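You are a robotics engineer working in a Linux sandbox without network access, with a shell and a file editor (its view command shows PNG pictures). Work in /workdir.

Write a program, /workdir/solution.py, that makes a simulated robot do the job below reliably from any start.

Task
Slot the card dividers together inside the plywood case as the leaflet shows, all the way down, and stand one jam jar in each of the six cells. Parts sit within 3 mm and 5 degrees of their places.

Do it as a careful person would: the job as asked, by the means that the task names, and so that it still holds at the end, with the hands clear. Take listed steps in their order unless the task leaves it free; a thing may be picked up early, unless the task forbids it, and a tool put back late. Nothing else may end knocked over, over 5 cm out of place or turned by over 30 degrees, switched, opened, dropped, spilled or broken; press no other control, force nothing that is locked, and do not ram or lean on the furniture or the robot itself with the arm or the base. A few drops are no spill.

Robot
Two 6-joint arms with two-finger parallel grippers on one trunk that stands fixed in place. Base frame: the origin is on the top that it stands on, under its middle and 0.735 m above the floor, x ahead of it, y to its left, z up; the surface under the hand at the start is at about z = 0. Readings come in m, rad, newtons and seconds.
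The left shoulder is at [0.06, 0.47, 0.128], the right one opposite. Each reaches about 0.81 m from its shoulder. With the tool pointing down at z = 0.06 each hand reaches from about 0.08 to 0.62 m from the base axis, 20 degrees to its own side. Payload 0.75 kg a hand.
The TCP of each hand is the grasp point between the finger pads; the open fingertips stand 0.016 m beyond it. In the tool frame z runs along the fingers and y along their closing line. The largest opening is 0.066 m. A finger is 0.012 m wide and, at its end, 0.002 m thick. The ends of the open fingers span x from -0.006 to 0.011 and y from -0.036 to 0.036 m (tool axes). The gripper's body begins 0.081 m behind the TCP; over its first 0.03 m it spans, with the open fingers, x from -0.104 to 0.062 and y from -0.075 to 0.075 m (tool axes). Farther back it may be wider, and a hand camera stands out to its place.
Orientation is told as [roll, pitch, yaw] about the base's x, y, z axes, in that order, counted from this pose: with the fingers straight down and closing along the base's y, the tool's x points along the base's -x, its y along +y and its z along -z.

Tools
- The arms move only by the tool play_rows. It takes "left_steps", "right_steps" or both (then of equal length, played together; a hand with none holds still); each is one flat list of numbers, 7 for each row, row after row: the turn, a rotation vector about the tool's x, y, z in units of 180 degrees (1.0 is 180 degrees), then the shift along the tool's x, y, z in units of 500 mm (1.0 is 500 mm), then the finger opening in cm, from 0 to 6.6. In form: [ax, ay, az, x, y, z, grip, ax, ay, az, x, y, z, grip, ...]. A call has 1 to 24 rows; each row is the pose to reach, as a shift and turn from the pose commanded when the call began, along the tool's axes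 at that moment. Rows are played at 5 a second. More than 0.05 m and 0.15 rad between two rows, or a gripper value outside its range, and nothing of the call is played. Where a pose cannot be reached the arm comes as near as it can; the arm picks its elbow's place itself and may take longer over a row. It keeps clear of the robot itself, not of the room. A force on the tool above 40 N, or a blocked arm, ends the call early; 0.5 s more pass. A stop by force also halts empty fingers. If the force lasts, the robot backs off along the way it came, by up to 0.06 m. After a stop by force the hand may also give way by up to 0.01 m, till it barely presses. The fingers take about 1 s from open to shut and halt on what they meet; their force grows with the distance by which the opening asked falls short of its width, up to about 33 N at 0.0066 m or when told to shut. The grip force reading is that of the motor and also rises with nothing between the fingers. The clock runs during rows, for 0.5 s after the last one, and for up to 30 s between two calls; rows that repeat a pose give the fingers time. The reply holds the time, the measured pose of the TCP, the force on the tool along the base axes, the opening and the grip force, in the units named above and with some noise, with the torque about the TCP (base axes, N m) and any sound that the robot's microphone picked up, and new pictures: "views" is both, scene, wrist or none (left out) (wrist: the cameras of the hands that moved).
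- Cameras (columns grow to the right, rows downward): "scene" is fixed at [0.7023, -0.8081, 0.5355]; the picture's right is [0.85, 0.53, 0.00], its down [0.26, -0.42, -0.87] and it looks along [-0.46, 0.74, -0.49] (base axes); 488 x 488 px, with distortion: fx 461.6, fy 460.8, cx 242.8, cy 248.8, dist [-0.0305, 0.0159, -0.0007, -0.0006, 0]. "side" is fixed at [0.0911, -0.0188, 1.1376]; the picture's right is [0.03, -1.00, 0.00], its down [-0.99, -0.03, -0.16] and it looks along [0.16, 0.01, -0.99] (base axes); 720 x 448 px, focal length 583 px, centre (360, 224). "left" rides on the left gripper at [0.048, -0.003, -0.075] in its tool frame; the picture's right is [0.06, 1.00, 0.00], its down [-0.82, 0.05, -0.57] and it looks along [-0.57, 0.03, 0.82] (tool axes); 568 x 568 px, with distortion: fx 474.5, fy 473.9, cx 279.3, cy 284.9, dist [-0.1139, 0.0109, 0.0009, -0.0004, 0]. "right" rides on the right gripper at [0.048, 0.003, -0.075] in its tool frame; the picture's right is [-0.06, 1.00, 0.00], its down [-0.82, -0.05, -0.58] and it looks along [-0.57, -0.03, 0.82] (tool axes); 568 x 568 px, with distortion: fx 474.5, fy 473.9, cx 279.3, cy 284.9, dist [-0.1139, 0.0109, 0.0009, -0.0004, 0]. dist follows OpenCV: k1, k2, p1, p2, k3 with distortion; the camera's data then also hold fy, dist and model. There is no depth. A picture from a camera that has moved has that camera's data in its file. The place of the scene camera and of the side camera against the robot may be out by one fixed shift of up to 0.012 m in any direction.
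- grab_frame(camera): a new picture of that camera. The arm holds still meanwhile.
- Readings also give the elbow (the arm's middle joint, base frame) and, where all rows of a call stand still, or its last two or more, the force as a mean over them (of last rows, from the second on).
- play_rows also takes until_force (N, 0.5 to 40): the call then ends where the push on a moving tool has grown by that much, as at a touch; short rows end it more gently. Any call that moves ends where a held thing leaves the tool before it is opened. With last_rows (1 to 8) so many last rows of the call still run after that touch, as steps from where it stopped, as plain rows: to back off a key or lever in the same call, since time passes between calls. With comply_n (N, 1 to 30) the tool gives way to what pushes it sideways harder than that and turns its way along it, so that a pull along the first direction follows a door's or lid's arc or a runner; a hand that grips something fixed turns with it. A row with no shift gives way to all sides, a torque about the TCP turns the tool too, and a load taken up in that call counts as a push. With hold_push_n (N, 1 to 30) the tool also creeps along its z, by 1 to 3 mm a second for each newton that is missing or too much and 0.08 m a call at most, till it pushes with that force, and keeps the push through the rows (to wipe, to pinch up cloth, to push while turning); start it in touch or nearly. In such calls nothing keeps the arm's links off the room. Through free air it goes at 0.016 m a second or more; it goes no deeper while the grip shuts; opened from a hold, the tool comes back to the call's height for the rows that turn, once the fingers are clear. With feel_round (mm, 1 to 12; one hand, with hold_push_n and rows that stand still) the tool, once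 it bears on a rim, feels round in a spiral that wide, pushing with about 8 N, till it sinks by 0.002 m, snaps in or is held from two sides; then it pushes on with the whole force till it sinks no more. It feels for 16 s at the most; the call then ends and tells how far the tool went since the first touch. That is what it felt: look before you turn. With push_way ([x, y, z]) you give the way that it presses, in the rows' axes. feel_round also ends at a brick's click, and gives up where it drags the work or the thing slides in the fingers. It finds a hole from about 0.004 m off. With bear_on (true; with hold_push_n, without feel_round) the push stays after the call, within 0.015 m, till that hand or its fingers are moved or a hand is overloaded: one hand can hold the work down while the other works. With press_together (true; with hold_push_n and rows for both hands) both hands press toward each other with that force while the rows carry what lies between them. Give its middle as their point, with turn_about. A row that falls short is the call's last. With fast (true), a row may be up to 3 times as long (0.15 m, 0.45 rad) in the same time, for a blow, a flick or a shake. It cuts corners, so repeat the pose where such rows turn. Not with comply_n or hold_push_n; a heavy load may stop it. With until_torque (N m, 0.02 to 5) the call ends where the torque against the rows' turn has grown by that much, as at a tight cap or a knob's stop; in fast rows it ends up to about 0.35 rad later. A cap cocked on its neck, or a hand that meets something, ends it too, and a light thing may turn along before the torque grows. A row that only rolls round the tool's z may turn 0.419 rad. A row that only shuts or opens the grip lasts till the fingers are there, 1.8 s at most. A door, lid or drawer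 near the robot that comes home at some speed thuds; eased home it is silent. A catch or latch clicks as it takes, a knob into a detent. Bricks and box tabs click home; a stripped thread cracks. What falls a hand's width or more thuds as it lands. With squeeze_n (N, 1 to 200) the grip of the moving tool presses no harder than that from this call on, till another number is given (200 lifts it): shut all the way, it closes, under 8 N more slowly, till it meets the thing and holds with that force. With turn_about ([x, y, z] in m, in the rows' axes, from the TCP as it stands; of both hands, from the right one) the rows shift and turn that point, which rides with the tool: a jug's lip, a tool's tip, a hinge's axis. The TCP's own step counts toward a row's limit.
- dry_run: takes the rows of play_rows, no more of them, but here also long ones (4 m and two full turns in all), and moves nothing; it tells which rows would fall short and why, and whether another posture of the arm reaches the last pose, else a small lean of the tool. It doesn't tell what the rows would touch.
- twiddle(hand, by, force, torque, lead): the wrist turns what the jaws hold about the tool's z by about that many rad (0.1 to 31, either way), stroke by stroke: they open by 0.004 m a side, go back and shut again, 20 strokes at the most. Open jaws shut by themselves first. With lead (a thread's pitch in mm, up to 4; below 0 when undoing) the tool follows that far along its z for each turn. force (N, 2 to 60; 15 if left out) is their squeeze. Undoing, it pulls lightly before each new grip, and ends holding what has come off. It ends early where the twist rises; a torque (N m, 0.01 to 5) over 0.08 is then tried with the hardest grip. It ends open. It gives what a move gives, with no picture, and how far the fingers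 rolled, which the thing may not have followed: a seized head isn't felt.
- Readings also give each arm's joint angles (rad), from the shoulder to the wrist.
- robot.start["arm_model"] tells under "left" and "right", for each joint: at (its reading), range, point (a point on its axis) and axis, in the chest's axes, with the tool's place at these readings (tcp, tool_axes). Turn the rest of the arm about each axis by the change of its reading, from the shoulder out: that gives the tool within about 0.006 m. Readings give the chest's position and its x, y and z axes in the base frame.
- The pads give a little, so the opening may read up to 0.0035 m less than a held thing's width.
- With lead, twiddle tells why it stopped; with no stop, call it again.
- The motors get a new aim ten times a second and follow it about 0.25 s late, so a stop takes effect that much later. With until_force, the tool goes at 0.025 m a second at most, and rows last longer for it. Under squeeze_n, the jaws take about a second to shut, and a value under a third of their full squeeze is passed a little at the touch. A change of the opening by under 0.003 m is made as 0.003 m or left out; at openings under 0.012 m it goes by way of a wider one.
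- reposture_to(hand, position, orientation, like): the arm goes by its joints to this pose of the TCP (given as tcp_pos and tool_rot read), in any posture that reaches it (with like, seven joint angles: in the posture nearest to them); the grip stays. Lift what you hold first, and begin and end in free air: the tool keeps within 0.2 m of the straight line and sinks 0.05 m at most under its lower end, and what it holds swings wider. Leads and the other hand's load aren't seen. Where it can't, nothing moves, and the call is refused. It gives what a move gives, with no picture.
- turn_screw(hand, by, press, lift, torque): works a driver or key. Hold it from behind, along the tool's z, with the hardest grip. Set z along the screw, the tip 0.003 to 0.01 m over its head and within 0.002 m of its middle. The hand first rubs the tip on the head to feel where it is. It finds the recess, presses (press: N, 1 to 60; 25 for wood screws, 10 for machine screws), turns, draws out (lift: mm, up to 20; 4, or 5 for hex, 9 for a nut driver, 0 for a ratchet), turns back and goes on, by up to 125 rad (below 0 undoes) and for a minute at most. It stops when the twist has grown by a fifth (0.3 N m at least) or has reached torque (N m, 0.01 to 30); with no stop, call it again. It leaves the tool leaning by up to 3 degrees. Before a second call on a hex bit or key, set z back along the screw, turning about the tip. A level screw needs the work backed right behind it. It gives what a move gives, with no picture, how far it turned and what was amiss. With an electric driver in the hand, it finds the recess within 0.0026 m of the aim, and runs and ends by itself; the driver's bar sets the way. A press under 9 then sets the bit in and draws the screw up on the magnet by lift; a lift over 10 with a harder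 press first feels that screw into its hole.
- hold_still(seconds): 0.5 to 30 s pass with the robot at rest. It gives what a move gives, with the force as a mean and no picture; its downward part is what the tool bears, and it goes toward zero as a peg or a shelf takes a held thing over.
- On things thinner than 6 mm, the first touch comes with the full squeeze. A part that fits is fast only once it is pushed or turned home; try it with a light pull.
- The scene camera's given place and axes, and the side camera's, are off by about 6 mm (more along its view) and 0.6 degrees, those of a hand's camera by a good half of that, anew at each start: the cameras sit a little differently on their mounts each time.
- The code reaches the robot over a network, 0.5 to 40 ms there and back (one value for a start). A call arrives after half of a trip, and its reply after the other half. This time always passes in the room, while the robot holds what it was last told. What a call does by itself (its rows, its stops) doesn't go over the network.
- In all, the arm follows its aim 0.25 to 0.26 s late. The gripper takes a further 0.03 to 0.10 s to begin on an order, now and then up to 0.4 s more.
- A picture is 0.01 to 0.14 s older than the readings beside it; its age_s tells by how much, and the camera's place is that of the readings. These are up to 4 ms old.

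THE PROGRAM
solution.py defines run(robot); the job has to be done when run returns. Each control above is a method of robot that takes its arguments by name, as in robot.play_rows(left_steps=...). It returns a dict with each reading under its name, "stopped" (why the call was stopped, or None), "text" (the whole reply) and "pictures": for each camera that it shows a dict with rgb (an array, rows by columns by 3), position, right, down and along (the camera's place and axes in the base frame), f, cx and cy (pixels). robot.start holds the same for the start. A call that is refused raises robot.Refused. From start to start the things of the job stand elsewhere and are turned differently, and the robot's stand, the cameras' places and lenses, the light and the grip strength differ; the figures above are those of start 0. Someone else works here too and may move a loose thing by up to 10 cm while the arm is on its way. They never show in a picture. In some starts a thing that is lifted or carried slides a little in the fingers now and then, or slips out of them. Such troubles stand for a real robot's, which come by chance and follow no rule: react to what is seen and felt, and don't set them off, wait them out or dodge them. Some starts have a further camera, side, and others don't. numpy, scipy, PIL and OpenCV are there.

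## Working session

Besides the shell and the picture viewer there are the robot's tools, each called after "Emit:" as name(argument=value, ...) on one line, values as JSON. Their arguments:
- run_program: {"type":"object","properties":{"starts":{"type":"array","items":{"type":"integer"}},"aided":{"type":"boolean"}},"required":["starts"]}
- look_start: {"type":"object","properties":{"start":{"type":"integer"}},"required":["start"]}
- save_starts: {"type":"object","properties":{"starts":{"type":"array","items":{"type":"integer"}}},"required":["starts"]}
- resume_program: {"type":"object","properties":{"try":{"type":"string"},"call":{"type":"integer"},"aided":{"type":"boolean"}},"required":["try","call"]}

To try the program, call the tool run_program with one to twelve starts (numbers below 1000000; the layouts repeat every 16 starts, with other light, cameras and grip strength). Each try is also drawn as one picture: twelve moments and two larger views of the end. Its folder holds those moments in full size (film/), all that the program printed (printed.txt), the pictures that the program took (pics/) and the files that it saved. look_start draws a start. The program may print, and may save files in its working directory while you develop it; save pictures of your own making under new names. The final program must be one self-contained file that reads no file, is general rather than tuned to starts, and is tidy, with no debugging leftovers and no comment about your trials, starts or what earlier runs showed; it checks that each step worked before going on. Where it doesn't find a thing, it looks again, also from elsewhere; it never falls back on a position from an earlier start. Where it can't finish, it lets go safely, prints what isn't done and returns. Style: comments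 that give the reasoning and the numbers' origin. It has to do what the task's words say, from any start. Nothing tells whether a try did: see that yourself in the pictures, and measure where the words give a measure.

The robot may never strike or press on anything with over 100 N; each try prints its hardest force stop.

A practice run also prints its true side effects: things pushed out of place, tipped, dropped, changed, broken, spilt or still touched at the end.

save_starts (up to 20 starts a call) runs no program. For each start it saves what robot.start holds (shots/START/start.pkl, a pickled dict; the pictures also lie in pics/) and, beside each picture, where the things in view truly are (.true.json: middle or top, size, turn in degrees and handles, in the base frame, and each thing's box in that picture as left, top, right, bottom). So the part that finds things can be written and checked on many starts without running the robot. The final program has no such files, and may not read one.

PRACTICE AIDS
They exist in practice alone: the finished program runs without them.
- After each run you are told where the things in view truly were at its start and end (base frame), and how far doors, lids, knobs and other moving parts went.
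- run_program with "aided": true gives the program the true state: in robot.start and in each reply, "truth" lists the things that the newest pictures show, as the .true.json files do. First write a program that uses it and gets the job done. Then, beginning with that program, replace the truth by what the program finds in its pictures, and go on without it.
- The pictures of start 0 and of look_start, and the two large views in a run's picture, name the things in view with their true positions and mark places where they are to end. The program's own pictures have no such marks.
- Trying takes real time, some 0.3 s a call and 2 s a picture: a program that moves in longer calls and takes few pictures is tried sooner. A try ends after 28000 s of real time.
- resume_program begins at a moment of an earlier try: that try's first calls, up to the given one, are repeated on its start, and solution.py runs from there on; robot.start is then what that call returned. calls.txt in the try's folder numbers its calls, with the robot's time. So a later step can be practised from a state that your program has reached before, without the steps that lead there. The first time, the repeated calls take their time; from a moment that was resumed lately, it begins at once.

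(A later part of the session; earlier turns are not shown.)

```bash
cd /workdir; cat src/p4_arm.py src/p5_room.py src/p6_eyes.py
```

```text
# ---------------------------------------------------------------- the arms

# From robot.start["arm_model"]. The joints here: waist, shoulder, elbow, forearm roll, wrist, roll.
ELBOW, ULNA, HAND = np.array([0.06, 0.0, 0.3]), 0.3, 0.1997
JOINT_LOW = np.array([-2.4, -1.81, 0.2, -1.6, 0.3, -3.05])    # elbow and wrist stay on one branch
JOINT_HIGH = np.array([2.4, 1.22, 3.1, 1.6, 2.199, 3.05])
STRETCH = 0.598    # of the 0.606 from shoulder to wrist; nearer to straight, the elbow races

# Friction holds a joint short of its command. LAG is command minus reading at rest, the mean
# of both ways of moving (the shoulder sags); BAND is half the difference between these.
LAG = np.array([0.0, -0.007, -0.002, 0.0, -0.001, 0.0])
BAND = np.array([0.0032, 0.012, 0.0055, 0.0035, 0.0035, 0.003])
DRIFT = np.array([0.005, 0.04, 0.025, 0.006, 0.011, 0.006])    # how far posture and load change LAG
NEAR = np.array([0.0011, 0.0025, 0.0018, 0.0025, 0.0025, 0.003])    # each about 0.5 mm at the fingers
BORNE = 6.0    # N upward; friction alone shows as up to 4, and each mm behind the command adds about 2


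def eased(count):
    """Fractions of a way, with a soft start and end so that the arm doesn't ring."""
    steps = np.r_[0.3, 0.7, np.ones(count - 1), 0.6, 0.25] if count > 1 else np.ones(1)
    return np.cumsum(steps) / steps.sum()


class Arm:
    """One arm. Poses are true ones: the readings with the estimated joint offsets added."""

    # State: six joint offsets (the fingers lie 2 to 6 degrees off), the camera's seat (a few mm,
    # more along its view, and 0.3 degrees), and a rest that changes with posture and load.
    DOUBT = np.r_[0.025, 0.012, 0.012, 0.05, 0.04, 0.04, 0.003, 0.003, 0.007, 0.005, 0.005, 0.005]
    REST = doubt(0.0007, 0.003)

    def __init__(self, robot, belief, side):
        self.robot, self.belief, self.side = robot, belief, side
        start = robot.start
        self.shoulder = np.array(start["arm_model"][side]["point"][1]) + start["chest position"]
        self.state, self.other, self.read, self.load = np.zeros(18), None, None, None
        self.forget()
        self.take(start)
        picture = start["pictures"][side]
        axes = Rotation.from_matrix(np.c_[picture["right"], picture["down"], picture["along"]]).as_matrix()
        self.seat = inv(self.read) @ pose(axes, picture["position"])
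        self.grip = min(self.width, OPEN)
        self.lose_track()

    # -- kinematics

    def frames(self, q):
        """The frames after each joint, and the tool's."""
        T, frames = pose(p=self.shoulder), []
        for axis, angle, link in zip((Z, Y, Y, Z, Y, Z), q, (0 * Z, 0 * Z, ELBOW, 0 * Z, ULNA * Z, 0 * Z)):
            T = T @ pose(turn(angle * axis), link)
            frames.append(T)
        return frames + [T @ pose(p=HAND * Z)]

    def solve(self, T):
        """Joints for a pose of the tool, and by how much the wrist is out of reach (if above 0)."""
        wrist = T[:3, 3] - HAND * T[:3, 2] - self.shoulder
        out, waist = np.hypot(*wrist[:2]), np.arctan2(wrist[1], wrist[0])
        excess = norm(wrist) - STRETCH
        if excess > 0:
            out = np.sqrt(max(STRETCH ** 2 - wrist[2] ** 2, 0))
        a, b, d = norm(ELBOW), ULNA, np.clip(np.hypot(out, wrist[2]), 0.1, STRETCH)
        upper = np.arctan2(out, wrist[2]) - np.arccos((a * a + d * d - b * b) / (2 * a * d))
        fore = upper + np.pi - np.arccos((a * a + b * b - d * d) / (2 * a * b))
        shoulder = upper - np.arctan2(ELBOW[0], ELBOW[2])
        M = turn(-fore * Y) @ turn(-waist * Z) @ T[:3, :3]
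        return np.array([waist, shoulder, fore - shoulder, np.arctan2(M[1, 2], M[0, 2]),
                         np.arccos(np.clip(M[2, 2], -1, 1)), np.arctan2(M[2, 1], -M[2, 0])]), excess

    def joints_for(self, T):
        """The readings at which the tool is truly at T, or as near to it as they get."""
        q = self.solve(T @ inv(step(self.state[12:])))[0] - self.state[:6]
        return np.clip(q, JOINT_LOW + 0.03, JOINT_HIGH - 0.03)

    def spare(self, T):
        """How far inside the reach a pose lies; below 0 it is out, or a joint is at its end."""
        q, excess = self.solve(T)
        q = q - self.state[:6]
        ends = min((q - JOINT_LOW).min(), (JOINT_HIGH - q).min()) - 0.04
        axis = np.hypot(*(T[:3, 3] - HAND * T[:3, 2] - self.shoulder)[:2]) - 0.1    # the waist's axis
        return min(-excess, 0.2 * ends, axis)

    def parts(self, q=None, opening=None):
        """Its shapes with their poses, from the fingers to the shoulder."""
        frames = self.frames((self.joints if q is None else q) + self.state[:6])
        return hand(frames[-1], self.width if opening is None else opening) + [(FOREARM, frames[3]),
                                                                               (UPPER_ARM, frames[1])]

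    # -- its part in the belief

    def pose(self, q=None):
        return self.frames((self.joints if q is None else q) + self.state[:6])[-1] @ step(self.state[12:])

    def camera(self, q=None):
        return self.pose(q) @ self.seat @ step(self.state[6:12])

    def effects(self, q=None, camera=False):
        frames = self.frames((self.joints if q is None else q) + self.state[:6])
        axes = [T[:3, k] for T, k in zip(frames, (2, 1, 1, 2, 1, 2))]
        joints = np.array([np.r_[np.cross(T[:3, 3], axis), axis] for T, axis in zip(frames, axes)]).T
        return self.belief.effects(self, np.c_[joints, camera * adjoint(self.camera(q)), adjoint(frames[-1])])

    def nudge(self, change):
        self.state += change

    def forget(self):
        """Keeps the calibration as no more than a first guess."""
        self.belief.reset(self, block_diag(np.diag(self.DOUBT), self.REST))

    def take(self, reply):
        """Takes in a reply's readings."""
        R = Rotation.from_euler("xyz", reply[self.side + "_tool_rot"]).as_matrix() @ FINGERS_DOWN
        read = pose(R, reply[self.side + "_tcp_pos"])
        if self.read is not None:    # the rest is forgotten over 0.15 m or 0.7 rad
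            moved = unstep(inv(self.read) @ read)
            kept = np.exp(-norm(moved[:3]) / 0.15 - norm(moved[3:]) / 0.7)
            block = self.belief.blocks[self]
            self.belief.fade(slice(block.stop - 6, block.stop), kept, self.REST * np.sqrt(1 - kept ** 2))
            self.state[12:] *= kept
        # The pose is told more finely than the joints, so they are refined to fit it.
        q = np.array(reply[self.side + "_joint angles"])[[0, 1, 3, 4, 5, 6]]
        q = q * ((-1, 1, 1, -1, 1, -1) if self.side == "left" else 1)
        fine, excess = self.solve(read)
        self.joints = fine if excess < 0 and np.abs(fine - q).max() < 0.02 else q
        self.read, self.width = read, reply[self.side + "_grip_width"]
        self.borne = reply[self.side + "_force"][2] > BORNE

    # -- moving

    def order(self, control, **arguments):
        try:
            reply = getattr(self.robot, control)(**arguments)
        except self.robot.Refused as refusal:
            raise Trouble(f"the {self.side} arm refused: {refusal}") from None
        self.take(reply)
        self.other.take(reply)
        return reply

    def lose_track(self):
        """Rows count from the commanded pose, which no reading tells: guess it for now."""
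        self.command, self.lag, self.adrift = self.joints + LAG, LAG.copy(), True

    def regain_track(self):
        """In free air, reposture_to sets the commanded pose outright."""
        self.command = np.clip(self.joints + LAG, JOINT_LOW + 0.03, JOINT_HIGH - 0.03)
        T = self.frames(self.command)[-1]
        angles = Rotation.from_matrix(T[:3, :3] @ FINGERS_DOWN).as_euler("xyz")
        self.order("reposture_to", hand=self.side, position=T[:3, 3].tolist(), orientation=angles.tolist())
        self.lag, self.adrift = LAG.copy(), False

    def play(self, commands):
        """Plays joint commands as rows."""
        rows, last = [], self.command
        for q in commands:    # a row may be 0.05 m and 0.15 rad long
            gap = unstep(inv(self.frames(last)[-1]) @ self.frames(q)[-1])
            rows += list(np.linspace(last, q, int(max(norm(gap[:3]) / 0.044, norm(gap[3:]) / 0.135)) + 2)[1:])
            last = q
        while rows:
            back = inv(self.frames(self.command)[-1])
            # A rotation vector is ambiguous at half a turn, so a call turns by less.
            batch = list(itertools.takewhile(lambda q: np.abs(q - self.command).sum() < 3, rows[:24]))
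            rows, flat = rows[len(batch):], []
            for q in batch:
                move = unstep(back @ self.frames(q)[-1])
                flat += [*(move[3:] / np.pi), *(move[:3] / 0.5), min(100 * self.grip, 6.6)]
            reply = self.order("play_rows", **{self.side + "_steps": [float(v) for v in flat]})
            self.command = batch[-1]
            if reply["stopped"] or norm(self.frames(self.command)[-1][:3, 3] - self.read[:3, 3]) > 0.05:
                self.lose_track()
                raise Trouble(f"the {self.side} arm stopped: {reply['stopped'] or 'short of its aim'}")
            if self.load and not self.holds(self.load):
                raise Trouble(f"the {self.load.name} has left the {self.side} hand")

    def follow(self, path, free=True):
        """Follows a list of readings. Each joint is led by its friction's band in the way that it moves.
        In free air the lag is learnt as it goes. Where something guides the tool, that would only wind
        the joints up against it, so there just the shoulder's is, which sets the height."""
        before, commands = self.joints.copy(), []
        lead, way = before.copy(), np.zeros(6)
        for q in path:
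            moves = np.abs(q - lead) > NEAR
            way, lead = np.where(moves, np.sign(q - lead), way), np.where(moves, q, lead)
            commands.append(np.clip(np.where(way == 0, before, q) + self.lag + way * BAND,
                                    JOINT_LOW + 0.01, JOINT_HIGH - 0.01))
        self.play(commands + commands[-1:])
        # A joint that moved rests at its band's edge; one that stuck lies somewhere inside.
        lag = self.command - self.joints
        moved = (way != 0) & (np.abs(self.joints - before) > 0.001)
        inside = np.clip(self.lag, lag - BAND, lag + BAND) + 0.0015 * way
        learnt = np.where(moved, self.lag + 0.6 * (lag - way * BAND - self.lag), inside)
        if not self.borne:
            self.lag = np.where(free | (np.arange(6) == 1), np.clip(learnt, LAG - DRIFT, LAG + DRIFT), self.lag)

    def line(self, goal, stride=0.01, free=True):
        """Straight to a pose near by."""
        start = self.pose()
        shift, angle = goal[:3, 3] - start[:3, 3], unstep(inv(start) @ goal)[3:]
        count = int(max(norm(shift) / stride, norm(angle) / 0.06)) + 1
        self.follow([self.joints_for(pose(start[:3, :3] @ turn(s * angle), start[:3, 3] + s * shift))
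                     for s in eased(count)], free)

    def height(self, at):
        return (self.pose() - at(0))[2, 3]

    def sink(self, at, bottom, stride, free=True):
        """Goes down to the tool's pose at(bottom) stride by stride, so that the friction never turns
        round, and stops where something bears the tool. Returns the height that it got to."""
        top = self.height(at)
        for height in np.linspace(top, bottom, max(int(np.ceil((top - bottom) / stride)), 1) + 1)[1:]:
            self.line(at(height), 0.005, free)
            if self.height(at) - height > (0.003 if self.borne else 0.01):
                break
        return self.height(at)

    def holds(self, part):
        """The pads give, so the opening reads up to 3.5 mm less than the part's width."""
        return 0.045 < self.width < 0.056 if part.round else 0.0005 < self.width < 0.005

    def set_grip(self, width):
        self.grip = width
        self.play([self.command] * 3)


# ---------------------------------------------------------------- keeping clear

SAFE = 0.03    # clearance in free moves: the arm trails its rows and cuts their corners


def gap(moving, fixed, most=SAFE):
    """The least distance between two lists of (shape, pose), if less than most."""
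    points = np.concatenate([carry(T, shape.skin) for shape, T in moving])
    low, high = points.min(0), points.max(0)
    for shape, T in fixed:
        middle = carry(T, shape.middle)
        if norm(middle - np.clip(middle, low, high)) < norm(shape.high - shape.low) / 2 + max(most, 0):
            most = min(most, shape.gap(carry(inv(T), points), max(most, 0)))
    return most


class Room:
    """The arms and the things, and the ways between them."""

    def __init__(self, robot):
        self.robot, self.belief, self.things = robot, Belief(), []
        self.left, self.right = self.arms = [Arm(robot, self.belief, side) for side in ("left", "right")]
        self.left.other, self.right.other = self.right, self.left
        self.fixtures = [(MAST, np.eye(4))] + [(PEDESTAL, upright(*arm.shoulder[:2])) for arm in self.arms]
        # Free moves stay above the jars' height everywhere, for a thing may have been moved unseen.
        self.keep_out = [(TOP, pose(p=JAR_H * Z))]
        self.rng = np.random.default_rng(0)

    def standing(self, but=None):
        """Shapes and poses of all that is in no hand, but for one thing and what rides on it."""
        return self.fixtures + [(t.shape, t.pose()) for t in self.things if t.known() and t.holder not in self.arms
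                                and (but is None or but not in (t, t.holder))]

    def body(self, arm, q=None, opening=None):
        """The arm with what it holds."""
        held = [(arm.load.shape, arm.pose(q) @ arm.load.local)] if arm.load else []
        return held + arm.parts(q, opening)

    def obstacles(self, arm):
        return self.standing() + self.keep_out + self.body(arm.other)

    def clearance(self, arm, q, obstacles):
        return gap(self.body(arm, q)[:-1], obstacles)    # the upper arm stays over its pedestal

    def route(self, arm, goal):
        """Readings on a clear way to a pose: straight in the joints, else higher up or roundabout."""
        obstacles, ends = self.obstacles(arm), (arm.joints, arm.joints_for(goal))
        tips = [arm.pose(q)[:3, 3] for q in ends]
        gaps = [self.clearance(arm, q, obstacles) for q in ends]

        def clear(q):    # the ends may be tight, but the way has to open out from them
            tip = arm.pose(q)[:3, 3]
            need = min([SAFE] + [g + 0.25 * norm(tip - t) for g, t in zip(gaps, tips)])
            return self.clearance(arm, q, obstacles) > need - 0.004

        for attempt in range(200):
            lift = (0, 0.03, 0.07, 0.13)[attempt % 4]
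            vias = [arm.joints_for(raised(arm.pose(q), lift)) for q in ends] if lift else list(ends)
            if attempt > 3:    # drawn in toward the shoulder on the way
                inward = self.rng.uniform(0, 1) * np.array([0, -0.8, 0.6, 0, 0, 0]) + self.rng.normal(0, 0.15, 6)
                between = vias[0] + self.rng.uniform(0.1, 0.9) * (vias[1] - vias[0])
                vias.insert(1, np.clip(between + inward, JOINT_LOW + 0.05, JOINT_HIGH - 0.05))
            knots = np.array([ends[0], *vias, ends[1]])
            # A row turns the waist, shoulder and elbow by 0.07 at most, and the wrist by 0.12.
            marks = np.r_[0, np.cumsum(np.abs(np.diff(knots, axis=0) / np.repeat((0.07, 0.12), 3)).max(1) + 1e-6)]
            at = eased(int(marks[-1]) + 2) * marks[-1]
            path = np.array([np.interp(at, marks, column) for column in knots.T]).T
            if all(clear(path[i]) for i in self.rng.permutation(len(path))):
                return path
        return None

    def can_go(self, arm, goal):
        """Whether a pose is in free air, were the other arm to make way as far as it may."""
        others = self.obstacles(arm) if arm.other.load else self.standing() + self.keep_out
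        return self.clearance(arm, arm.joints_for(goal), others) >= SAFE

    def go(self, arm, goal):
        """Moves through free air. The other arm makes way if it has to and holds nothing."""
        if arm.adrift:
            arm.regain_track()
        crowded = gap(self.body(arm, arm.joints_for(goal)), self.body(arm.other)) < 0.02
        path = None if crowded and not arm.other.load else self.route(arm, goal)
        if path is None and not arm.other.load:
            self.park(arm.other)
            path = self.route(arm, goal)
        if path is None:
            raise Trouble(f"the {arm.side} arm finds no clear way")
        arm.follow(path)

    def park(self, arm):
        """High up in front of its own shoulder, out of the other arm's way."""
        if arm.adrift:
            arm.regain_track()
        path = self.route(arm, pose(tool_axes(0, 0.1), arm.shoulder + (0.27, 0, 0.15)))
        if path is None:
            raise Trouble(f"the {arm.side} arm finds no way to stand aside")
        arm.follow(path)


# ---------------------------------------------------------------- looking

SIGHT = np.array([-0.47, 0.0, 0.883])    # in the tool's axes: the middle of what the open fingers leave free
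GOOD, FAIR = 0.68, 0.55                  # share of marks on an edge: chance gives about 0.35
SURPRISING = 25                          # chi-square with six freedoms exceeds this once in 3000 times


class Eyes:
    """Takes pictures and keeps the things' poses up to date."""

    def __init__(self, room):
        self.room, self.robot, self.belief, self.blank = room, room.robot, room.belief, {}
        for arm in room.arms:
            self.view(arm, self.robot.start["pictures"][arm.side])

    def shoot(self, *arms):
        # A picture is up to 0.14 s older than the readings, so the arms first come to rest.
        arms[0].order("hold_still", seconds=0.6)
        return [self.view(arm, self.robot.grab_frame(camera=arm.side)["pictures"][arm.side]) for arm in arms]

    def view(self, arm, picture):
        view, back = View(picture, arm), inv(arm.camera())
        # The fingers are 0.09 m from the camera, so its seat's doubt moves them by many pixels.
        seat = np.sqrt(np.diag(self.belief.covariance)[self.belief.blocks[arm]][6:8].max())
        view.blank_out([(shape, back @ T) for shape, T in arm.parts()[:2]], 6 + seat * view.f[0] / 0.09)
        if arm.width > 0.06 or arm not in self.blank:    # kept to judge viewpoints by
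            self.blank[arm] = copy.copy(view)
        view.blank_out([(shape, back @ T) for shape, T in arm.other.parts()], 6)
        return view

    def parts(self, thing, every=False):
        """Shapes and poses, in a thing's axes, of itself and of its landmarks or all that rides on it."""
        return [(thing.shape, np.eye(4))] + [(t.shape, t.local) for t in self.room.things
                                             if t.holder is thing and (every or t.landmark)]

    def fit(self, view, thing, tries, at=None, root=None):
        """Fits the thing to the picture, from where it is believed to be or else from a pose and its doubt."""
        camera, parts, family = view.arm.camera(), self.parts(thing), self.parts(thing, True)
        others = [(t.shape, t.pose()) for t in self.room.things
                  if t.known() and t is not thing and t.holder is not thing]
        if at is None:
            at, spread = thing.pose(), self.belief.spread(self.belief.relative(view.arm, thing)[1])
        else:
            root = adjoint(inv(camera) @ at) @ root
            spread = root @ root.T + self.belief.spread(adjoint(inv(camera)) @ view.arm.effects(camera=True))
        if thing.round and lies(at):
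            parts = family = [(FALLEN_JAR, np.eye(4))]

        def marks_at(seen):
            # On the table a thing stays upright: there it is the camera that is taken to be off.
            eye = at @ inv(seen) if thing.holder is None else camera
            return Marks(view, parts, seen, eye, others + [(shape, eye @ seen @ T) for shape, T in family])

        # A fit that is only partly right is taken up again, and so is a fresh start near the guess.
        guess, best, rng = inv(camera) @ at, None, np.random.default_rng(0)
        for attempt in range(tries):
            aside = 0.7 * (attempt > 0) * np.linalg.cholesky(spread) @ rng.standard_normal(6)
            fit = align(marks_at, best.seen if attempt % 2 else step(aside) @ guess, guess, spread, rng)
            if fit and len(fit.marks) >= thing.marks_needed and (best is None or fit.quality > best.quality + 0.03):
                best = fit
            if best is None or best.quality > GOOD + 0.03:
                break
        return best

    def track(self, view, thing, tries=3):
        """True if the thing is where it should be, False if it isn't, None if it is out of sight."""
        fit = self.fit(view, thing, tries)
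        if fit is None:
            return None
        if fit.quality < FAIR or self.belief.surprise(view.arm, thing, fit) > SURPRISING:
            return False
        self.belief.fuse(view.arm, thing, fit.marks)
        return True

    def hunt(self, view, thing, holder, spots, root):
        """Tries the thing at several spots, and takes it up at the one that fits best if that fits well."""
        fits = [(self.fit(view, thing, 1 + 6 // len(spots), spot, root), spot) for spot in spots]
        fit, spot = max((f for f in fits if f[0]), key=lambda f: f[0].quality, default=(None, None))
        if fit is None or fit.quality < GOOD:
            return False
        if not thing.known() or thing.holder is not holder or self.belief.surprise(view.arm, thing, fit) > SURPRISING:
            thing.put(holder, spot if holder is None else inv(holder.pose()) @ spot, 3 * root)
        self.belief.fuse(view.arm, thing, fit.marks)
        return True

    def search(self, view, thing, middle, radius):
        """Looks for the thing on the table. One that was known has turned a little at most."""
        camera, others, any_way = view.arm.camera(), self.room.standing(but=thing), np.arange(0, np.pi, 0.07)

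        def likely(spot):
            # One corner alone would fit a box turned by a quarter, and a lid alone a jar lying the other way.
            points = carry(inv(camera) @ spot, thing.ends if lies(spot) else thing.shape.skin)
            shown = view.shows(view.pixels(points)) & (not lies(spot) or cast(others, camera, points)[0] > 1)
            inside = any(shape.spans(carry(inv(T) @ spot, thing.shape.middle)) for shape, T in others)
            return shown.mean() > 0.7 and not inside and gap([(thing.shape, spot)], others) > -0.006

        def among(spots, shift, yaw, stance=np.eye(4)):
            spots = list(itertools.islice(filter(likely, (spot @ stance for spot in spots)), 8))
            return self.hunt(view, thing, None, spots, on_table(shift, yaw, stance))

        if not thing.round:
            yaws = heading(thing.pose()) + np.arange(-0.7, 0.71, 0.07) if thing.known() else any_way
            return among(candidates(view, camera, self.parts(thing), middle, radius, yaws), 0.008, 0.06)
        yaws = [heading(thing.pose()) if thing.known() else 0.0]
        if among(candidates(view, camera, self.parts(thing), middle, radius, yaws), 0.008, 0.001):
            return True
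        fallen = candidates(view, camera, [(JAR, LYING)], middle, radius, any_way)
        return among((spot @ upright(0, 0, flip) for spot in fallen for flip in (0, np.pi)), 0.006, 0.1, LYING)

    def gaze(self, arm, aim, distance, yaw, lean, roll=0.0):
        R = tool_axes(yaw, lean, roll)
        return pose(R, aim - R @ (distance * SIGHT + arm.seat[:3, 3]))

    def worth(self, arm, q, things, focus):
        """How much a picture of the things from these readings would tell, in nats: about everything,
        or about the lengths that focus picks out of the state."""
        view, camera = self.blank[arm], arm.camera(q)
        scene, effects, blocks, hidden = self.room.standing() + self.room.body(arm.other), [], [], 0
        for thing in things:
            seen, moves = self.belief.relative(arm, thing, q)
            marks = Marks(view, self.parts(thing), seen, camera, scene)
            slopes = view.slopes(carry(seen, marks.points), marks.normals) / marks.noise(seen)[:, None]
            hidden += len(marks) < 2 * thing.marks_needed
            effects.append(moves)
            blocks.append(slopes.T @ slopes / 10)
        effects, information = np.concatenate(effects), block_diag(*blocks)
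        if focus is None:
            nats = np.linalg.slogdet(np.eye(len(effects)) + self.belief.spread(effects) @ information)[1] / 2
        else:
            before = np.trace(self.belief.spread(focus))
            told = focus @ self.belief.gain(effects, information) @ information @ effects @ self.belief.covariance
            nats = 2 * np.log(before / (before - np.trace(told @ focus.T)))
        return nats - 10 * hidden

    def take_stand(self, arm, things, focus=None, clear_of=(), anew=False):
        """Moves the arm to the most telling of some random viewpoints; a radian's way costs 0.4 nats."""
        room, rng = self.room, self.room.rng
        obstacles = room.obstacles(arm) + list(clear_of)
        aim = carry(things[0].pose(), things[0].shape.middle)
        stay = not anew and room.clearance(arm, arm.joints, obstacles) >= SAFE - 0.005
        stands, arm.grip = [arm.joints] if stay else [], OPEN
        for _ in range(4000):
            T = self.gaze(arm, aim + rng.normal(0, 0.012, 3), rng.uniform(0.2, 0.42), rng.uniform(-np.pi, np.pi),
                          rng.uniform(-0.4, 0.65), rng.uniform(-0.35, 0.35))
            if T[2, 3] > 0.16 and arm.spare(T) > 0.01:
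                q = arm.joints_for(T)
                if (not anew or np.abs(q - arm.joints).max() > 0.35) and room.clearance(arm, q, obstacles) >= SAFE:
                    stands.append(q)
            if len(stands) == 20:
                break
        stands.sort(key=lambda q: 0.4 * np.abs(q - arm.joints).max() - self.worth(arm, q, things, focus))
        for q in stands[:4]:
            if q is arm.joints:
                return arm.set_grip(OPEN) if arm.width < 0.06 else None
            if arm.other.load is None or room.route(arm, arm.pose(q)) is not None:
                return room.go(arm, arm.pose(q))
        raise Trouble(f"the {arm.side} hand finds no view of the {things[0].name}")
```

```bash
cd /workdir; cat src/p7_plan.py; cat dev/e6.py dev/e3.py dev/build.py dev/dbg.py
```

```text
# ---------------------------------------------------------------- choosing how to hold a part

CARRY = RIM + 0.02    # a carried part's underside; nothing of the job stands higher than the rim
APPROACH = 0.07       # the hand comes straight down from this far above its grip


class Part(Thing):
    """A divider or a jar. Above its seat, entry is the height at which it meets its lead-ins, and
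    drop the greatest at which they guide it well enough to let go."""

    def __init__(self, belief, name, shape, entry, drop):
        super().__init__(belief, name, shape, 15)
        self.entry, self.drop = entry, drop
        self.seat, self.puts = None, 0    # the seat that it is in, and how often it was put there
        self.done = False                 # whether it was seen to sit there as it should
        self.source = self.last = None    # its holder and pose when it was taken; where it was lost
        # For taking and for letting go. Below 12 mm the gripper would go by way of a wider opening.
        self.openings = (OPEN, 0.063) if self.round else (0.024, 0.0125)
        # Its doubt in its seat: a jar stands flat anywhere in its cell, a divider may have stuck.
        self.seated = on_table(0.002, 0.001) if self.round else doubt((0.001, 0.001, 0.004), (0.02, 0.02, 0.005))
        self.yaws = np.arange(0, 6.28, np.pi / 18 if self.round else np.pi)

    def misfit(self, spot):
        """Its distance from a spot over what is allowed. That is 3 mm, and a jar is measured to
        within 0.8; a divider has no such play sideways, so there only a gross error counts."""
        offsets = self.offsets(spot)
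        if self.round:
            return norm(offsets, axis=1).max() / min(0.0018 + 0.0004 * self.puts, 0.003)
        return np.abs(offsets / (0.005, 0.005, 0.003)).max()

    def solid_at(self, x):
        """Whether a divider's top edge is whole for a finger's width round x."""
        return all(self.shape.gap(np.array([[x + dx, 0, CARD_H - 0.002]]), 1) < 0 for dx in (-0.007, 0, 0.007))

    def grips(self, spot):
        """(cost, the tool's pose in the part's axes), cheapest first. Leaning the hand in the plane
        between the fingers adds up to 0.13 m of reach; a deep grip near the middle holds best."""
        leans = np.arange(-5, 6) * 0.14
        if not self.round:
            holds = [(12 * abs(x) + 15 * (0.022 - deep), (x, 0, CARD_H), deep)
                     for x in np.arange(-6, 7) * PITCH / 4 if self.solid_at(x) for deep in (0.014, 0.022)]
        elif lies(spot):    # round the body, best from half way between its lid and its side, to stand it up
            holds, leans = [(0, (0, 0, JAR_H / 2), TIP)], np.r_[5:17, -16:-4] * 0.14
        else:               # by the lid, so that the fingertips stay above the dividers
            holds = [(0, (0, 0, JAR_H - 0.006), 0.009)]
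        ways = [(cost + abs(lean) + 3 * lean ** 2, pose(tool_axes(0, lean), at) @ pose(p=(deep - TIP) * Z))
                for cost, at, deep in holds for lean in leans]
        return sorted(ways, key=lambda way: way[0])


def cheapest(ways):
    return min(ways, key=lambda way: way[0])


class Planner:
    def __init__(self, room):
        self.room = room

    def hand_room(self, arm, part, spot, grip, opening):
        """Clearance of the hand while it holds the part at a spot; its body should have 8 mm more
        than the fingers. It widens upward, so this holds for the way straight up from there too."""
        parts = arm.parts(arm.joints_for(spot @ grip), opening)
        others = self.room.standing(but=part) + [(TOP, np.eye(4))]
        return min(gap(parts[:2], others, 0.012), gap(parts[2:4], others + [(part.shape, spot)], 0.02) - 0.008)

    def access(self, arm, part, spot, grip, putting):
        """The cheapest (cost, turn of the spot, height of letting go) for a grip; the cost is inf if none.
        A grip comes out a few mm off its plan, so the hand that has the part makes do with less room."""
        best, least = (np.inf, None, None), -0.001 if arm.load is part else 0.002
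        for yaw in part.yaws:
            turned = spot @ upright(0, 0, yaw)
            low = turned @ grip
            spare = min(arm.spare(low), arm.spare(raised(low, CARRY - spot[2, 3])))
            cost = 25 * max(0.025 - spare, 0) + 0.08 * abs(arm.solve(low)[0][5])
            for rise in np.arange(0, putting * part.drop + 1e-4, 0.003):
                if spare < 3 * least - 0.004 or cost + 25 * rise > best[0]:
                    break
                free = self.hand_room(arm, part, raised(turned, rise), grip, part.openings[putting])
                if free > least:
                    best = cheapest([best, (cost + 25 * rise + 120 * max(0.006 - free, 0), upright(0, 0, yaw), rise)])
        return best

    def direct(self, part, source, seat, bound=np.inf):
        """The cheapest (cost, arm, grip) under a bound for one hand to take the part and put it in.
        A fallen jar has to be stood up first, so for that only the taking counts."""
        best = (bound, None, None)
        for (cost, grip), arm in itertools.product(part.grips(source), self.room.arms):
            if cost < best[0] and not lies(source):
                cost += self.access(arm, part, seat, grip, True)[0]
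            if cost < best[0]:
                take, turned, _ = self.access(arm, part, source, grip, False)
                if cost + take < best[0]:
                    best = (cost + take, arm, turned @ grip)
        return best

    def options(self, arm, part, spot, putting):
        """All (cost, grip) with which the arm can take the part at a spot, or put it there."""
        ways = [(cost, grip, self.access(arm, part, spot, grip, putting)) for cost, grip in part.grips(spot)]
        return sorted(((cost + more, turned @ grip) for cost, grip, (more, turned, _) in ways if more < np.inf),
                      key=lambda way: way[0])

    def partners(self, card, grip, options):
        """Those of the options that leave room beside a grip, also as either hand comes or goes."""
        giver = hand(grip, card.openings[1])
        for (cost, other), yaw in itertools.product(options, card.yaws):
            other = upright(0, 0, yaw) @ other
            if norm((grip - other)[:3] @ (0, 0, -0.09, 1)) > 0.14 and all(    # the bodies are about that long
                    gap(hand(raised(other, dz), OPEN if dz > 0 else card.openings[0]), giver, 0.015) > 0.012
                    for dz in np.array([0, 0.5, -0.5, 1, -1]) * APPROACH):
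                yield cost, other

    def first_leg(self, part, seat):
        """The cheapest (cost, arm, grip) to take a part with that the other hand is to put in."""
        best = (np.inf, None, None)
        for arm in self.room.arms:
            takes = self.options(arm, part, part.pose(), False)
            puts = self.options(arm.other, part, seat, True) if takes else []
            for cost, grip in takes[:80] if puts else []:
                if cost + 2 * puts[0][0] < best[0]:    # the second grip has the finer work to do
                    more = puts[0][0] if part.round else next(self.partners(part, grip, puts), (np.inf,))[0]
                    best = cheapest([best, (cost + 2 * more, arm, grip)])
        return best

    def choose(self, parts, seat):
        """(part, arm, grip) to fill a seat with. Passing a part on counts as much as an awkward grip."""
        best = (3.5, None, None, None)
        for part in parts:
            best = cheapest([best, self.direct(part, part.pose(), seat, best[0]) + (part,)])
        if best[1] is None:
            for part in sorted(parts, key=lambda part: abs(part.pose()[1, 3])):
                best = self.first_leg(part, seat) + (part,)
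                if best[1] is None:
                    best = self.direct(part, part.pose(), seat) + (part,)
                if best[1] is not None:
                    break
            else:
                raise Trouble(f"no hand can bring a {parts[0].name} to its place")
        return best[3], best[1], best[2]

    def meeting(self, giver, seat):
        """A pose in the air for the divider that a hand holds, and the other hand's grip on it."""
        room, card, taker = self.room, giver.load, giver.other
        grip, fixed = inv(card.local), room.standing() + room.keep_out
        for _, other in itertools.islice(self.partners(card, grip, self.options(taker, card, seat, True)), 12):
            ways = []
            for x, y, yaw, z in room.rng.uniform((0.15, -0.15, -np.pi, 0.13), (0.42, 0.15, np.pi, 0.18), (400, 4)):
                spot = upright(x, y, yaw, z)
                spare = min(arm.spare(raised(spot, dz) @ g) for arm, g in ((giver, grip), (taker, other))
                            for dz in (0, APPROACH))
                if spare > 0.01:
                    ways.append((z - min(spare, 0.04) + 0.1 * norm((spot - seat)[:2, 3]), spot))
            for _, spot in sorted(ways, key=lambda way: way[0]):
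                held = room.body(giver, giver.joints_for(spot @ grip))
                comes = [taker.parts(taker.joints_for(raised(spot, dz) @ other), 0.024)[:-1] for dz in (0, APPROACH)]
                if gap(held[:-1], fixed) >= SAFE and all(gap(c, fixed) >= SAFE and gap(c, held[1:]) > 0.01
                                                         for c in comes):
                    return spot, other
        raise Trouble(f"the hands find no way to pass the {card.name} on")

    def stopover(self, giver, seat):
        """A free spot on the table to leave the held part on, from which a hand can bring it to a seat.
        A jar that this grip can't stand up is laid down where the next grip is a better one."""
        room, part, ways = self.room, giver.load, []
        others = room.standing() + room.keep_out[1:]
        for stance in [np.eye(4)] + [LYING] * part.round:
            for x, y, yaw in room.rng.uniform((0.0, -0.45, -np.pi), (0.5, 0.45, np.pi), (1500, 3)):
                spot = upright(x, y, yaw) @ stance
                if len(ways) < 12 and gap([(part.shape, spot)], others, 0.025) >= 0.025:
                    cost, turned, _ = self.access(giver, part, spot, inv(part.local), True)
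                    if cost < np.inf and seat is not None:
                        cost += self.direct(part, spot, seat)[0]
                    ways += [(cost, spot @ turned)] if cost < np.inf else []
            if ways:
                return cheapest(ways)[1]
        raise Trouble(f"there is no spot to leave the {part.name} on")

    def pressing(self, card, seat):
        """An arm, and its tool's pose for shut fingertips across the top edge of the card's higher half."""
        side, ways = np.sign(np.diff(card.offsets(seat)[:, 2])[0]), []
        for arm, x, yaw, lean in itertools.product(self.room.arms, (0, 0.5, 1), (1, 2, 3, 5, 6, 7), np.arange(5) * 0.14):
            grip = pose(tool_axes(yaw * np.pi / 4, lean), (side * x * PITCH, 0, CARD_H)) @ pose(p=-TIP * Z)
            spare = min(arm.spare(raised(seat, dz) @ grip) for dz in (0, APPROACH))
            if card.solid_at(side * x * PITCH) and spare > 0.004 and self.hand_room(arm, card, seat, grip, 0) > 0.004:
                ways.append((lean + 0.2 * (yaw % 2) - 0.3 * x - 10 * min(spare, 0.03), arm, seat @ grip))
        if not ways:
            raise Trouble(f"no hand can press the {card.name} down")
        return cheapest(ways)[1:]


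# jars alone: the first three are dropped from a tilted hand, then all go through the usual steps
def run(robot):
    job = start_job(robot)
    try:
        job.persist(job.survey); room = job.room
        seats = [upright(x * PITCH, y * PITCH, 0, PLY) for x in (-1, 0, 1) for y in (-0.5, 0.5)]
        for jar, seat in zip(job.jars[1:5], (seats[0], seats[5], seats[1], seats[4])):
            def drop():
                if not jar.known(): job.find([jar], [jar.last])
                if lies(jar.pose()): return True
                _, arm, grip = cheapest([(o[0], a, o[1]) for a in room.arms for o in job.planner.options(a, jar, jar.pose(), False)[:1]])
                job.take(arm, jar, grip)
                arm.line(raised(arm.pose(), -0.03) @ pose(turn(room.rng.choice([-.15, .15]) * X)))
                arm.load = None; job.lose(jar); arm.set_grip(OPEN); arm.line(raised(arm.pose(), 0.06))
            try:
                job.persist(drop); print('LIES', idx(jar), mm(carry(jar.pose(), JAR.middle)), mm(jar.pose()[:3, 2]), stamp())
                def lift():
                    if jar.known() and jar.holder is None and not lies(jar.pose()) and jar.source[1] is not None and lies(jar.source[1]): return True
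                    if jar.holder is job.case: return True
                    job.advance(seat, [jar])
                job.persist(lift, seat)
            except Trouble as t:
                print('FAILED', t); job.persist(job.withdraw, troubled=True)
    except Exception:
        log(traceback.format_exc()); print(traceback.format_exc()[-300:])
    end_job()
real_run = run
def run(robot):
    try:
        real_run(robot)
    except Exception:
        log(traceback.format_exc()); print(traceback.format_exc()[-300:])
    end_job()
import sys,glob
parts=sorted(glob.glob('/workdir/src/p*.py'))
s=''.join(open(p).read() for p in parts)
open('/workdir/dev/lib.py','w').write(s)
extra=''.join(open(p).read() for p in sys.argv[1:])
open('/workdir/solution.py','w').write((s+extra).rstrip()+'\n')

# ======== development hooks
import pickle, time, traceback, os, builtins
np.set_printoptions(linewidth=200, suppress=True, precision=1)
DBG = dict(n=0, job=None, truth=None, calls=[], save=True, t0=time.time(), ncall=0, last={}, seat=None, log=open('log.txt', 'w'))
def log(*a): builtins.print(*a, file=DBG['log'], flush=True)
def print(*a): log(*a); builtins.print(*a)
def mm(v): return '[' + ' '.join('%.1f' % x for x in np.ravel(v) * 1000) + ']'
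def snapshot(job):
    r = job.room; who = lambda h: None if h is None else h.side if isinstance(h, Arm) else r.things.index(h)
    return dict(cov=r.belief.covariance.astype(np.float64), blocks=[(who(o), b.start, b.stop) for o, b in r.belief.blocks.items()],
                arms={a.side: dict(state=a.state.copy(), joints=a.joints.copy(), read=a.read.copy(), width=a.width, seat=a.seat, load=who(a.load), grip=a.grip) for a in r.arms},
                things=[(who(t.holder), None if t.local is None else t.local.copy()) for t in r.things], seats={who(t): t.seat for t in r.things[3:]}, marks=[t.landmark for t in r.things], wedge=[(s.skin, T) for s, T in r.keep_out[1:]])
class Spy:
    def __init__(s, robot): s.r = robot; s.start = robot.start; s.Refused = robot.Refused
    def __getattr__(s, name):
        def call(**kw):
            d = getattr(s.r, name)(**kw); DBG['ncall'] += 1
            if d.get('truth') and d.get('pictures'): DBG['truth'] = d['truth']
            if 'time_s' in d: DBG['time'] = d['time_s']
            if 'left_force' in d: DBG['last'] = d
            odd = [l for l in d.get('text', '').split('\n') if name != 'grab_frame' and not l.startswith(('time_s', 'left_', 'right_', 'chest', 'left joints', 'right joints'))]
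            if odd: log('  ![%d %s]' % (DBG['ncall'], name), ' | '.join(odd)[:300])
            DBG['calls'].append((name, kw, {k: v for k, v in d.items() if k not in ('pictures', 'truth', 'text')}))
            return d
        return call
def hook(cls, name):
    def deco(f):
        old = getattr(cls, name); setattr(cls, name, lambda self, *a, **k: f(lambda *b, **c: old(self, *b, **c), self, *a, **k))
    return deco
def idx(t): return '%s#%d' % (t.name.split()[0], DBG['job'].room.things.index(t))
@hook(Eyes, 'view')
def _(old, self, arm, picture):
    v = old(arm, picture)
    if DBG['job'] is not None:
        DBG['n'] += 1; v.n = DBG['n']
        for a in self.room.arms:
            if a.load and DBG['truth']:
                T = a.load.pose(); c = carry(T, a.load.shape.high * (0, 0, .5))
                ts = [t for t in DBG['truth'] if a.load.name in t['name'] and 'stand' not in t['name']]
                t = min(ts, key=lambda t: norm(t['centre'] - c), default=None)
                if t and norm(t['centre'] - c) < .06: log('  v%d truth-belief in tool' % v.n, mm((t['centre'] - c) @ a.pose()[:3, :3]), {k: x for k, x in t.items() if k not in ('name', 'centre', 'box', 'boxes')})
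        if DBG['save']:
            pic = {k: x for k, x in picture.items() if k != 'rgb'}
            pickle.dump(dict(side=arm.side, pic=pic, png=cv2.imencode('.png', picture['rgb'])[1], snap=snapshot(DBG['job']), truth=DBG['truth'], call=DBG['ncall']), open('v%03d.pkl' % v.n, 'wb'))
    return v
@hook(Eyes, 'fit')
def _(old, self, view, thing, *a):
    f = old(view, thing, *a); DBG.setdefault('fits', []).append(f)
    if f and thing.known(): f.note = 's %.0f %s' % (self.belief.surprise(view.arm, thing, f), mm(unstep(inv(self.belief.relative(view.arm, thing)[0]) @ f.seen)))
    return f
def best():
    f = max((f for f in DBG['fits'] if f), key=lambda f: f.quality, default=None)
    return '-' if f is None else 'n %d q %.2f %s' % (len(f.marks), f.quality, getattr(f, 'note', ''))
@hook(Eyes, 'track')
def _(old, self, view, thing, *a):
    DBG['fits'] = []; ok = old(view, thing, *a); log('  v%d %s track %s: %s' % (view.n, view.arm.side[0], idx(thing), ok), best()); return ok
@hook(Eyes, 'hunt')
def _(old, self, view, thing, *a):
    DBG['fits'] = []; ok = old(view, thing, *a)
    if DBG['fits']: log('  v%d %s hunt %s: %s' % (view.n, view.arm.side[0], idx(thing), ok), best(), '(%d)' % len(DBG['fits']), mm(thing.pose()[:3, 3]) if ok else '')
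    return ok
@hook(Arm, 'line')
def _(old, self, goal, *a, **k):
    old(goal, *a, **k)
    if DBG.get('press'): log('    p', mm(self.pose()[2, 3] + TIP * self.pose()[2, 2]), 'behind %.1f' % ((self.pose() - goal)[2, 3] * 1000), 'F', DBG['last'][self.side + '_force'])
    if DBG['seat'] is not None and self.load:
        o = self.load.offsets(DBG['job'].case.pose() @ DBG['seat']); d = DBG['last']
        log('    c%d' % DBG['ncall'], mm(o[0]), mm(o[1]), 'behind %.1f' % ((self.pose() - goal)[2, 3] * 1000), 'F', d[self.side + '_force'])
def stamp(): return '@%d t%.0f r%.0f' % (DBG['ncall'], DBG.get('time', 0), time.time() - DBG['t0'])
def g2s(g): return '%+.0f/%+.2f/%.0f' % ((g[:3, 3] + TIP * g[:3, 2])[0] * 1000, -np.arcsin(np.clip(g[2, 0], -1, 1)), (g[:3, 3] + TIP * g[:3, 2])[2] * 1000)
@hook(Job, 'close_on')
def _(old, self, arm, part, grip):
    log('CLOSE', arm.side, idx(part), g2s(grip), stamp()); old(arm, part, grip); log('  took', mm(unstep(part.local @ grip)), arm.width)
@hook(Job, 'insert')
def _(old, self, arm, seat, turned, rise):
    log('INSERT', arm.side, idx(arm.load), mm(seat[:2, 3]), 'rise', mm(rise), stamp()); DBG['seat'] = seat @ turned
    try: return old(arm, seat, turned, rise)
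    finally: DBG['seat'] = None
@hook(Job, 'wiggle')
def _(old, self, arm, at, *a):
    height = arm.height(at); old(arm, at, *a); h = arm.height(at); DBG['wig'] = DBG.get('wig', 0) + 1; log('  WIGGLE', mm(height), '->', mm(h)); return h
@hook(Job, 'see_load')
def _(old, self, arm, base, *a):
    old(arm, base, *a); log('  sigma', mm(np.sqrt(np.diag(self.belief.spread(arm.load.sway(base))))))
@hook(Job, 'inspect')
def _(old, self, arm, part):
    n = DBG['n']; o = old(arm, part); off = part.offsets(self.case.pose() @ part.seat); w = DBG.pop('wig', 0)
    (print if o > .85 or w else log)('SEEN', idx(part), mm(part.seat[:2, 3]), 'w%d' % w, 'views %d' % (DBG['n'] - n), '%.2f' % o, mm(off[0, :2] if part.round else off), stamp()); return o
@hook(Job, 'press')
def _(old, self, card):
    print('PRESS', idx(card), stamp()); DBG['press'] = True
    try: old(card)
    finally: DBG['press'] = False
@hook(Job, 'glance')
def _(old, self, arm):
    part = arm.load; before = part.local
    try: old(arm)
    finally: log('  glance', mm(part.offsets(arm.pose() @ before)))
@hook(Job, 'set_down')
def _(old, self, arm, spot):
    print('SET', arm.side, idx(arm.load), 'lying' if lies(spot) else '', mm(spot[:2, 3]), g2s(inv(arm.load.local)), stamp()); old(arm, spot)
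@hook(Job, '__init__')
def _(old, self, robot):
    old(Spy(robot)); DBG['job'] = self; pickle.dump({k: v for k, v in robot.start.items() if k != 'truth'}, open('start.pkl', 'wb'))
def start_job(robot): return Job(robot)
def end_job():
    job = DBG['job']; pickle.dump(DBG['calls'], open('calls.pkl', 'wb')); pickle.dump(snapshot(job), open('end.pkl', 'wb'))
    for a in job.room.arms: log(a.side, np.degrees(a.state[:6]), a.state[6:9] * 1000, np.degrees(a.state[9:12]))
    print('END', stamp(), 'pictures', DBG['n'], 'cpu %.0f' % time.process_time())
```

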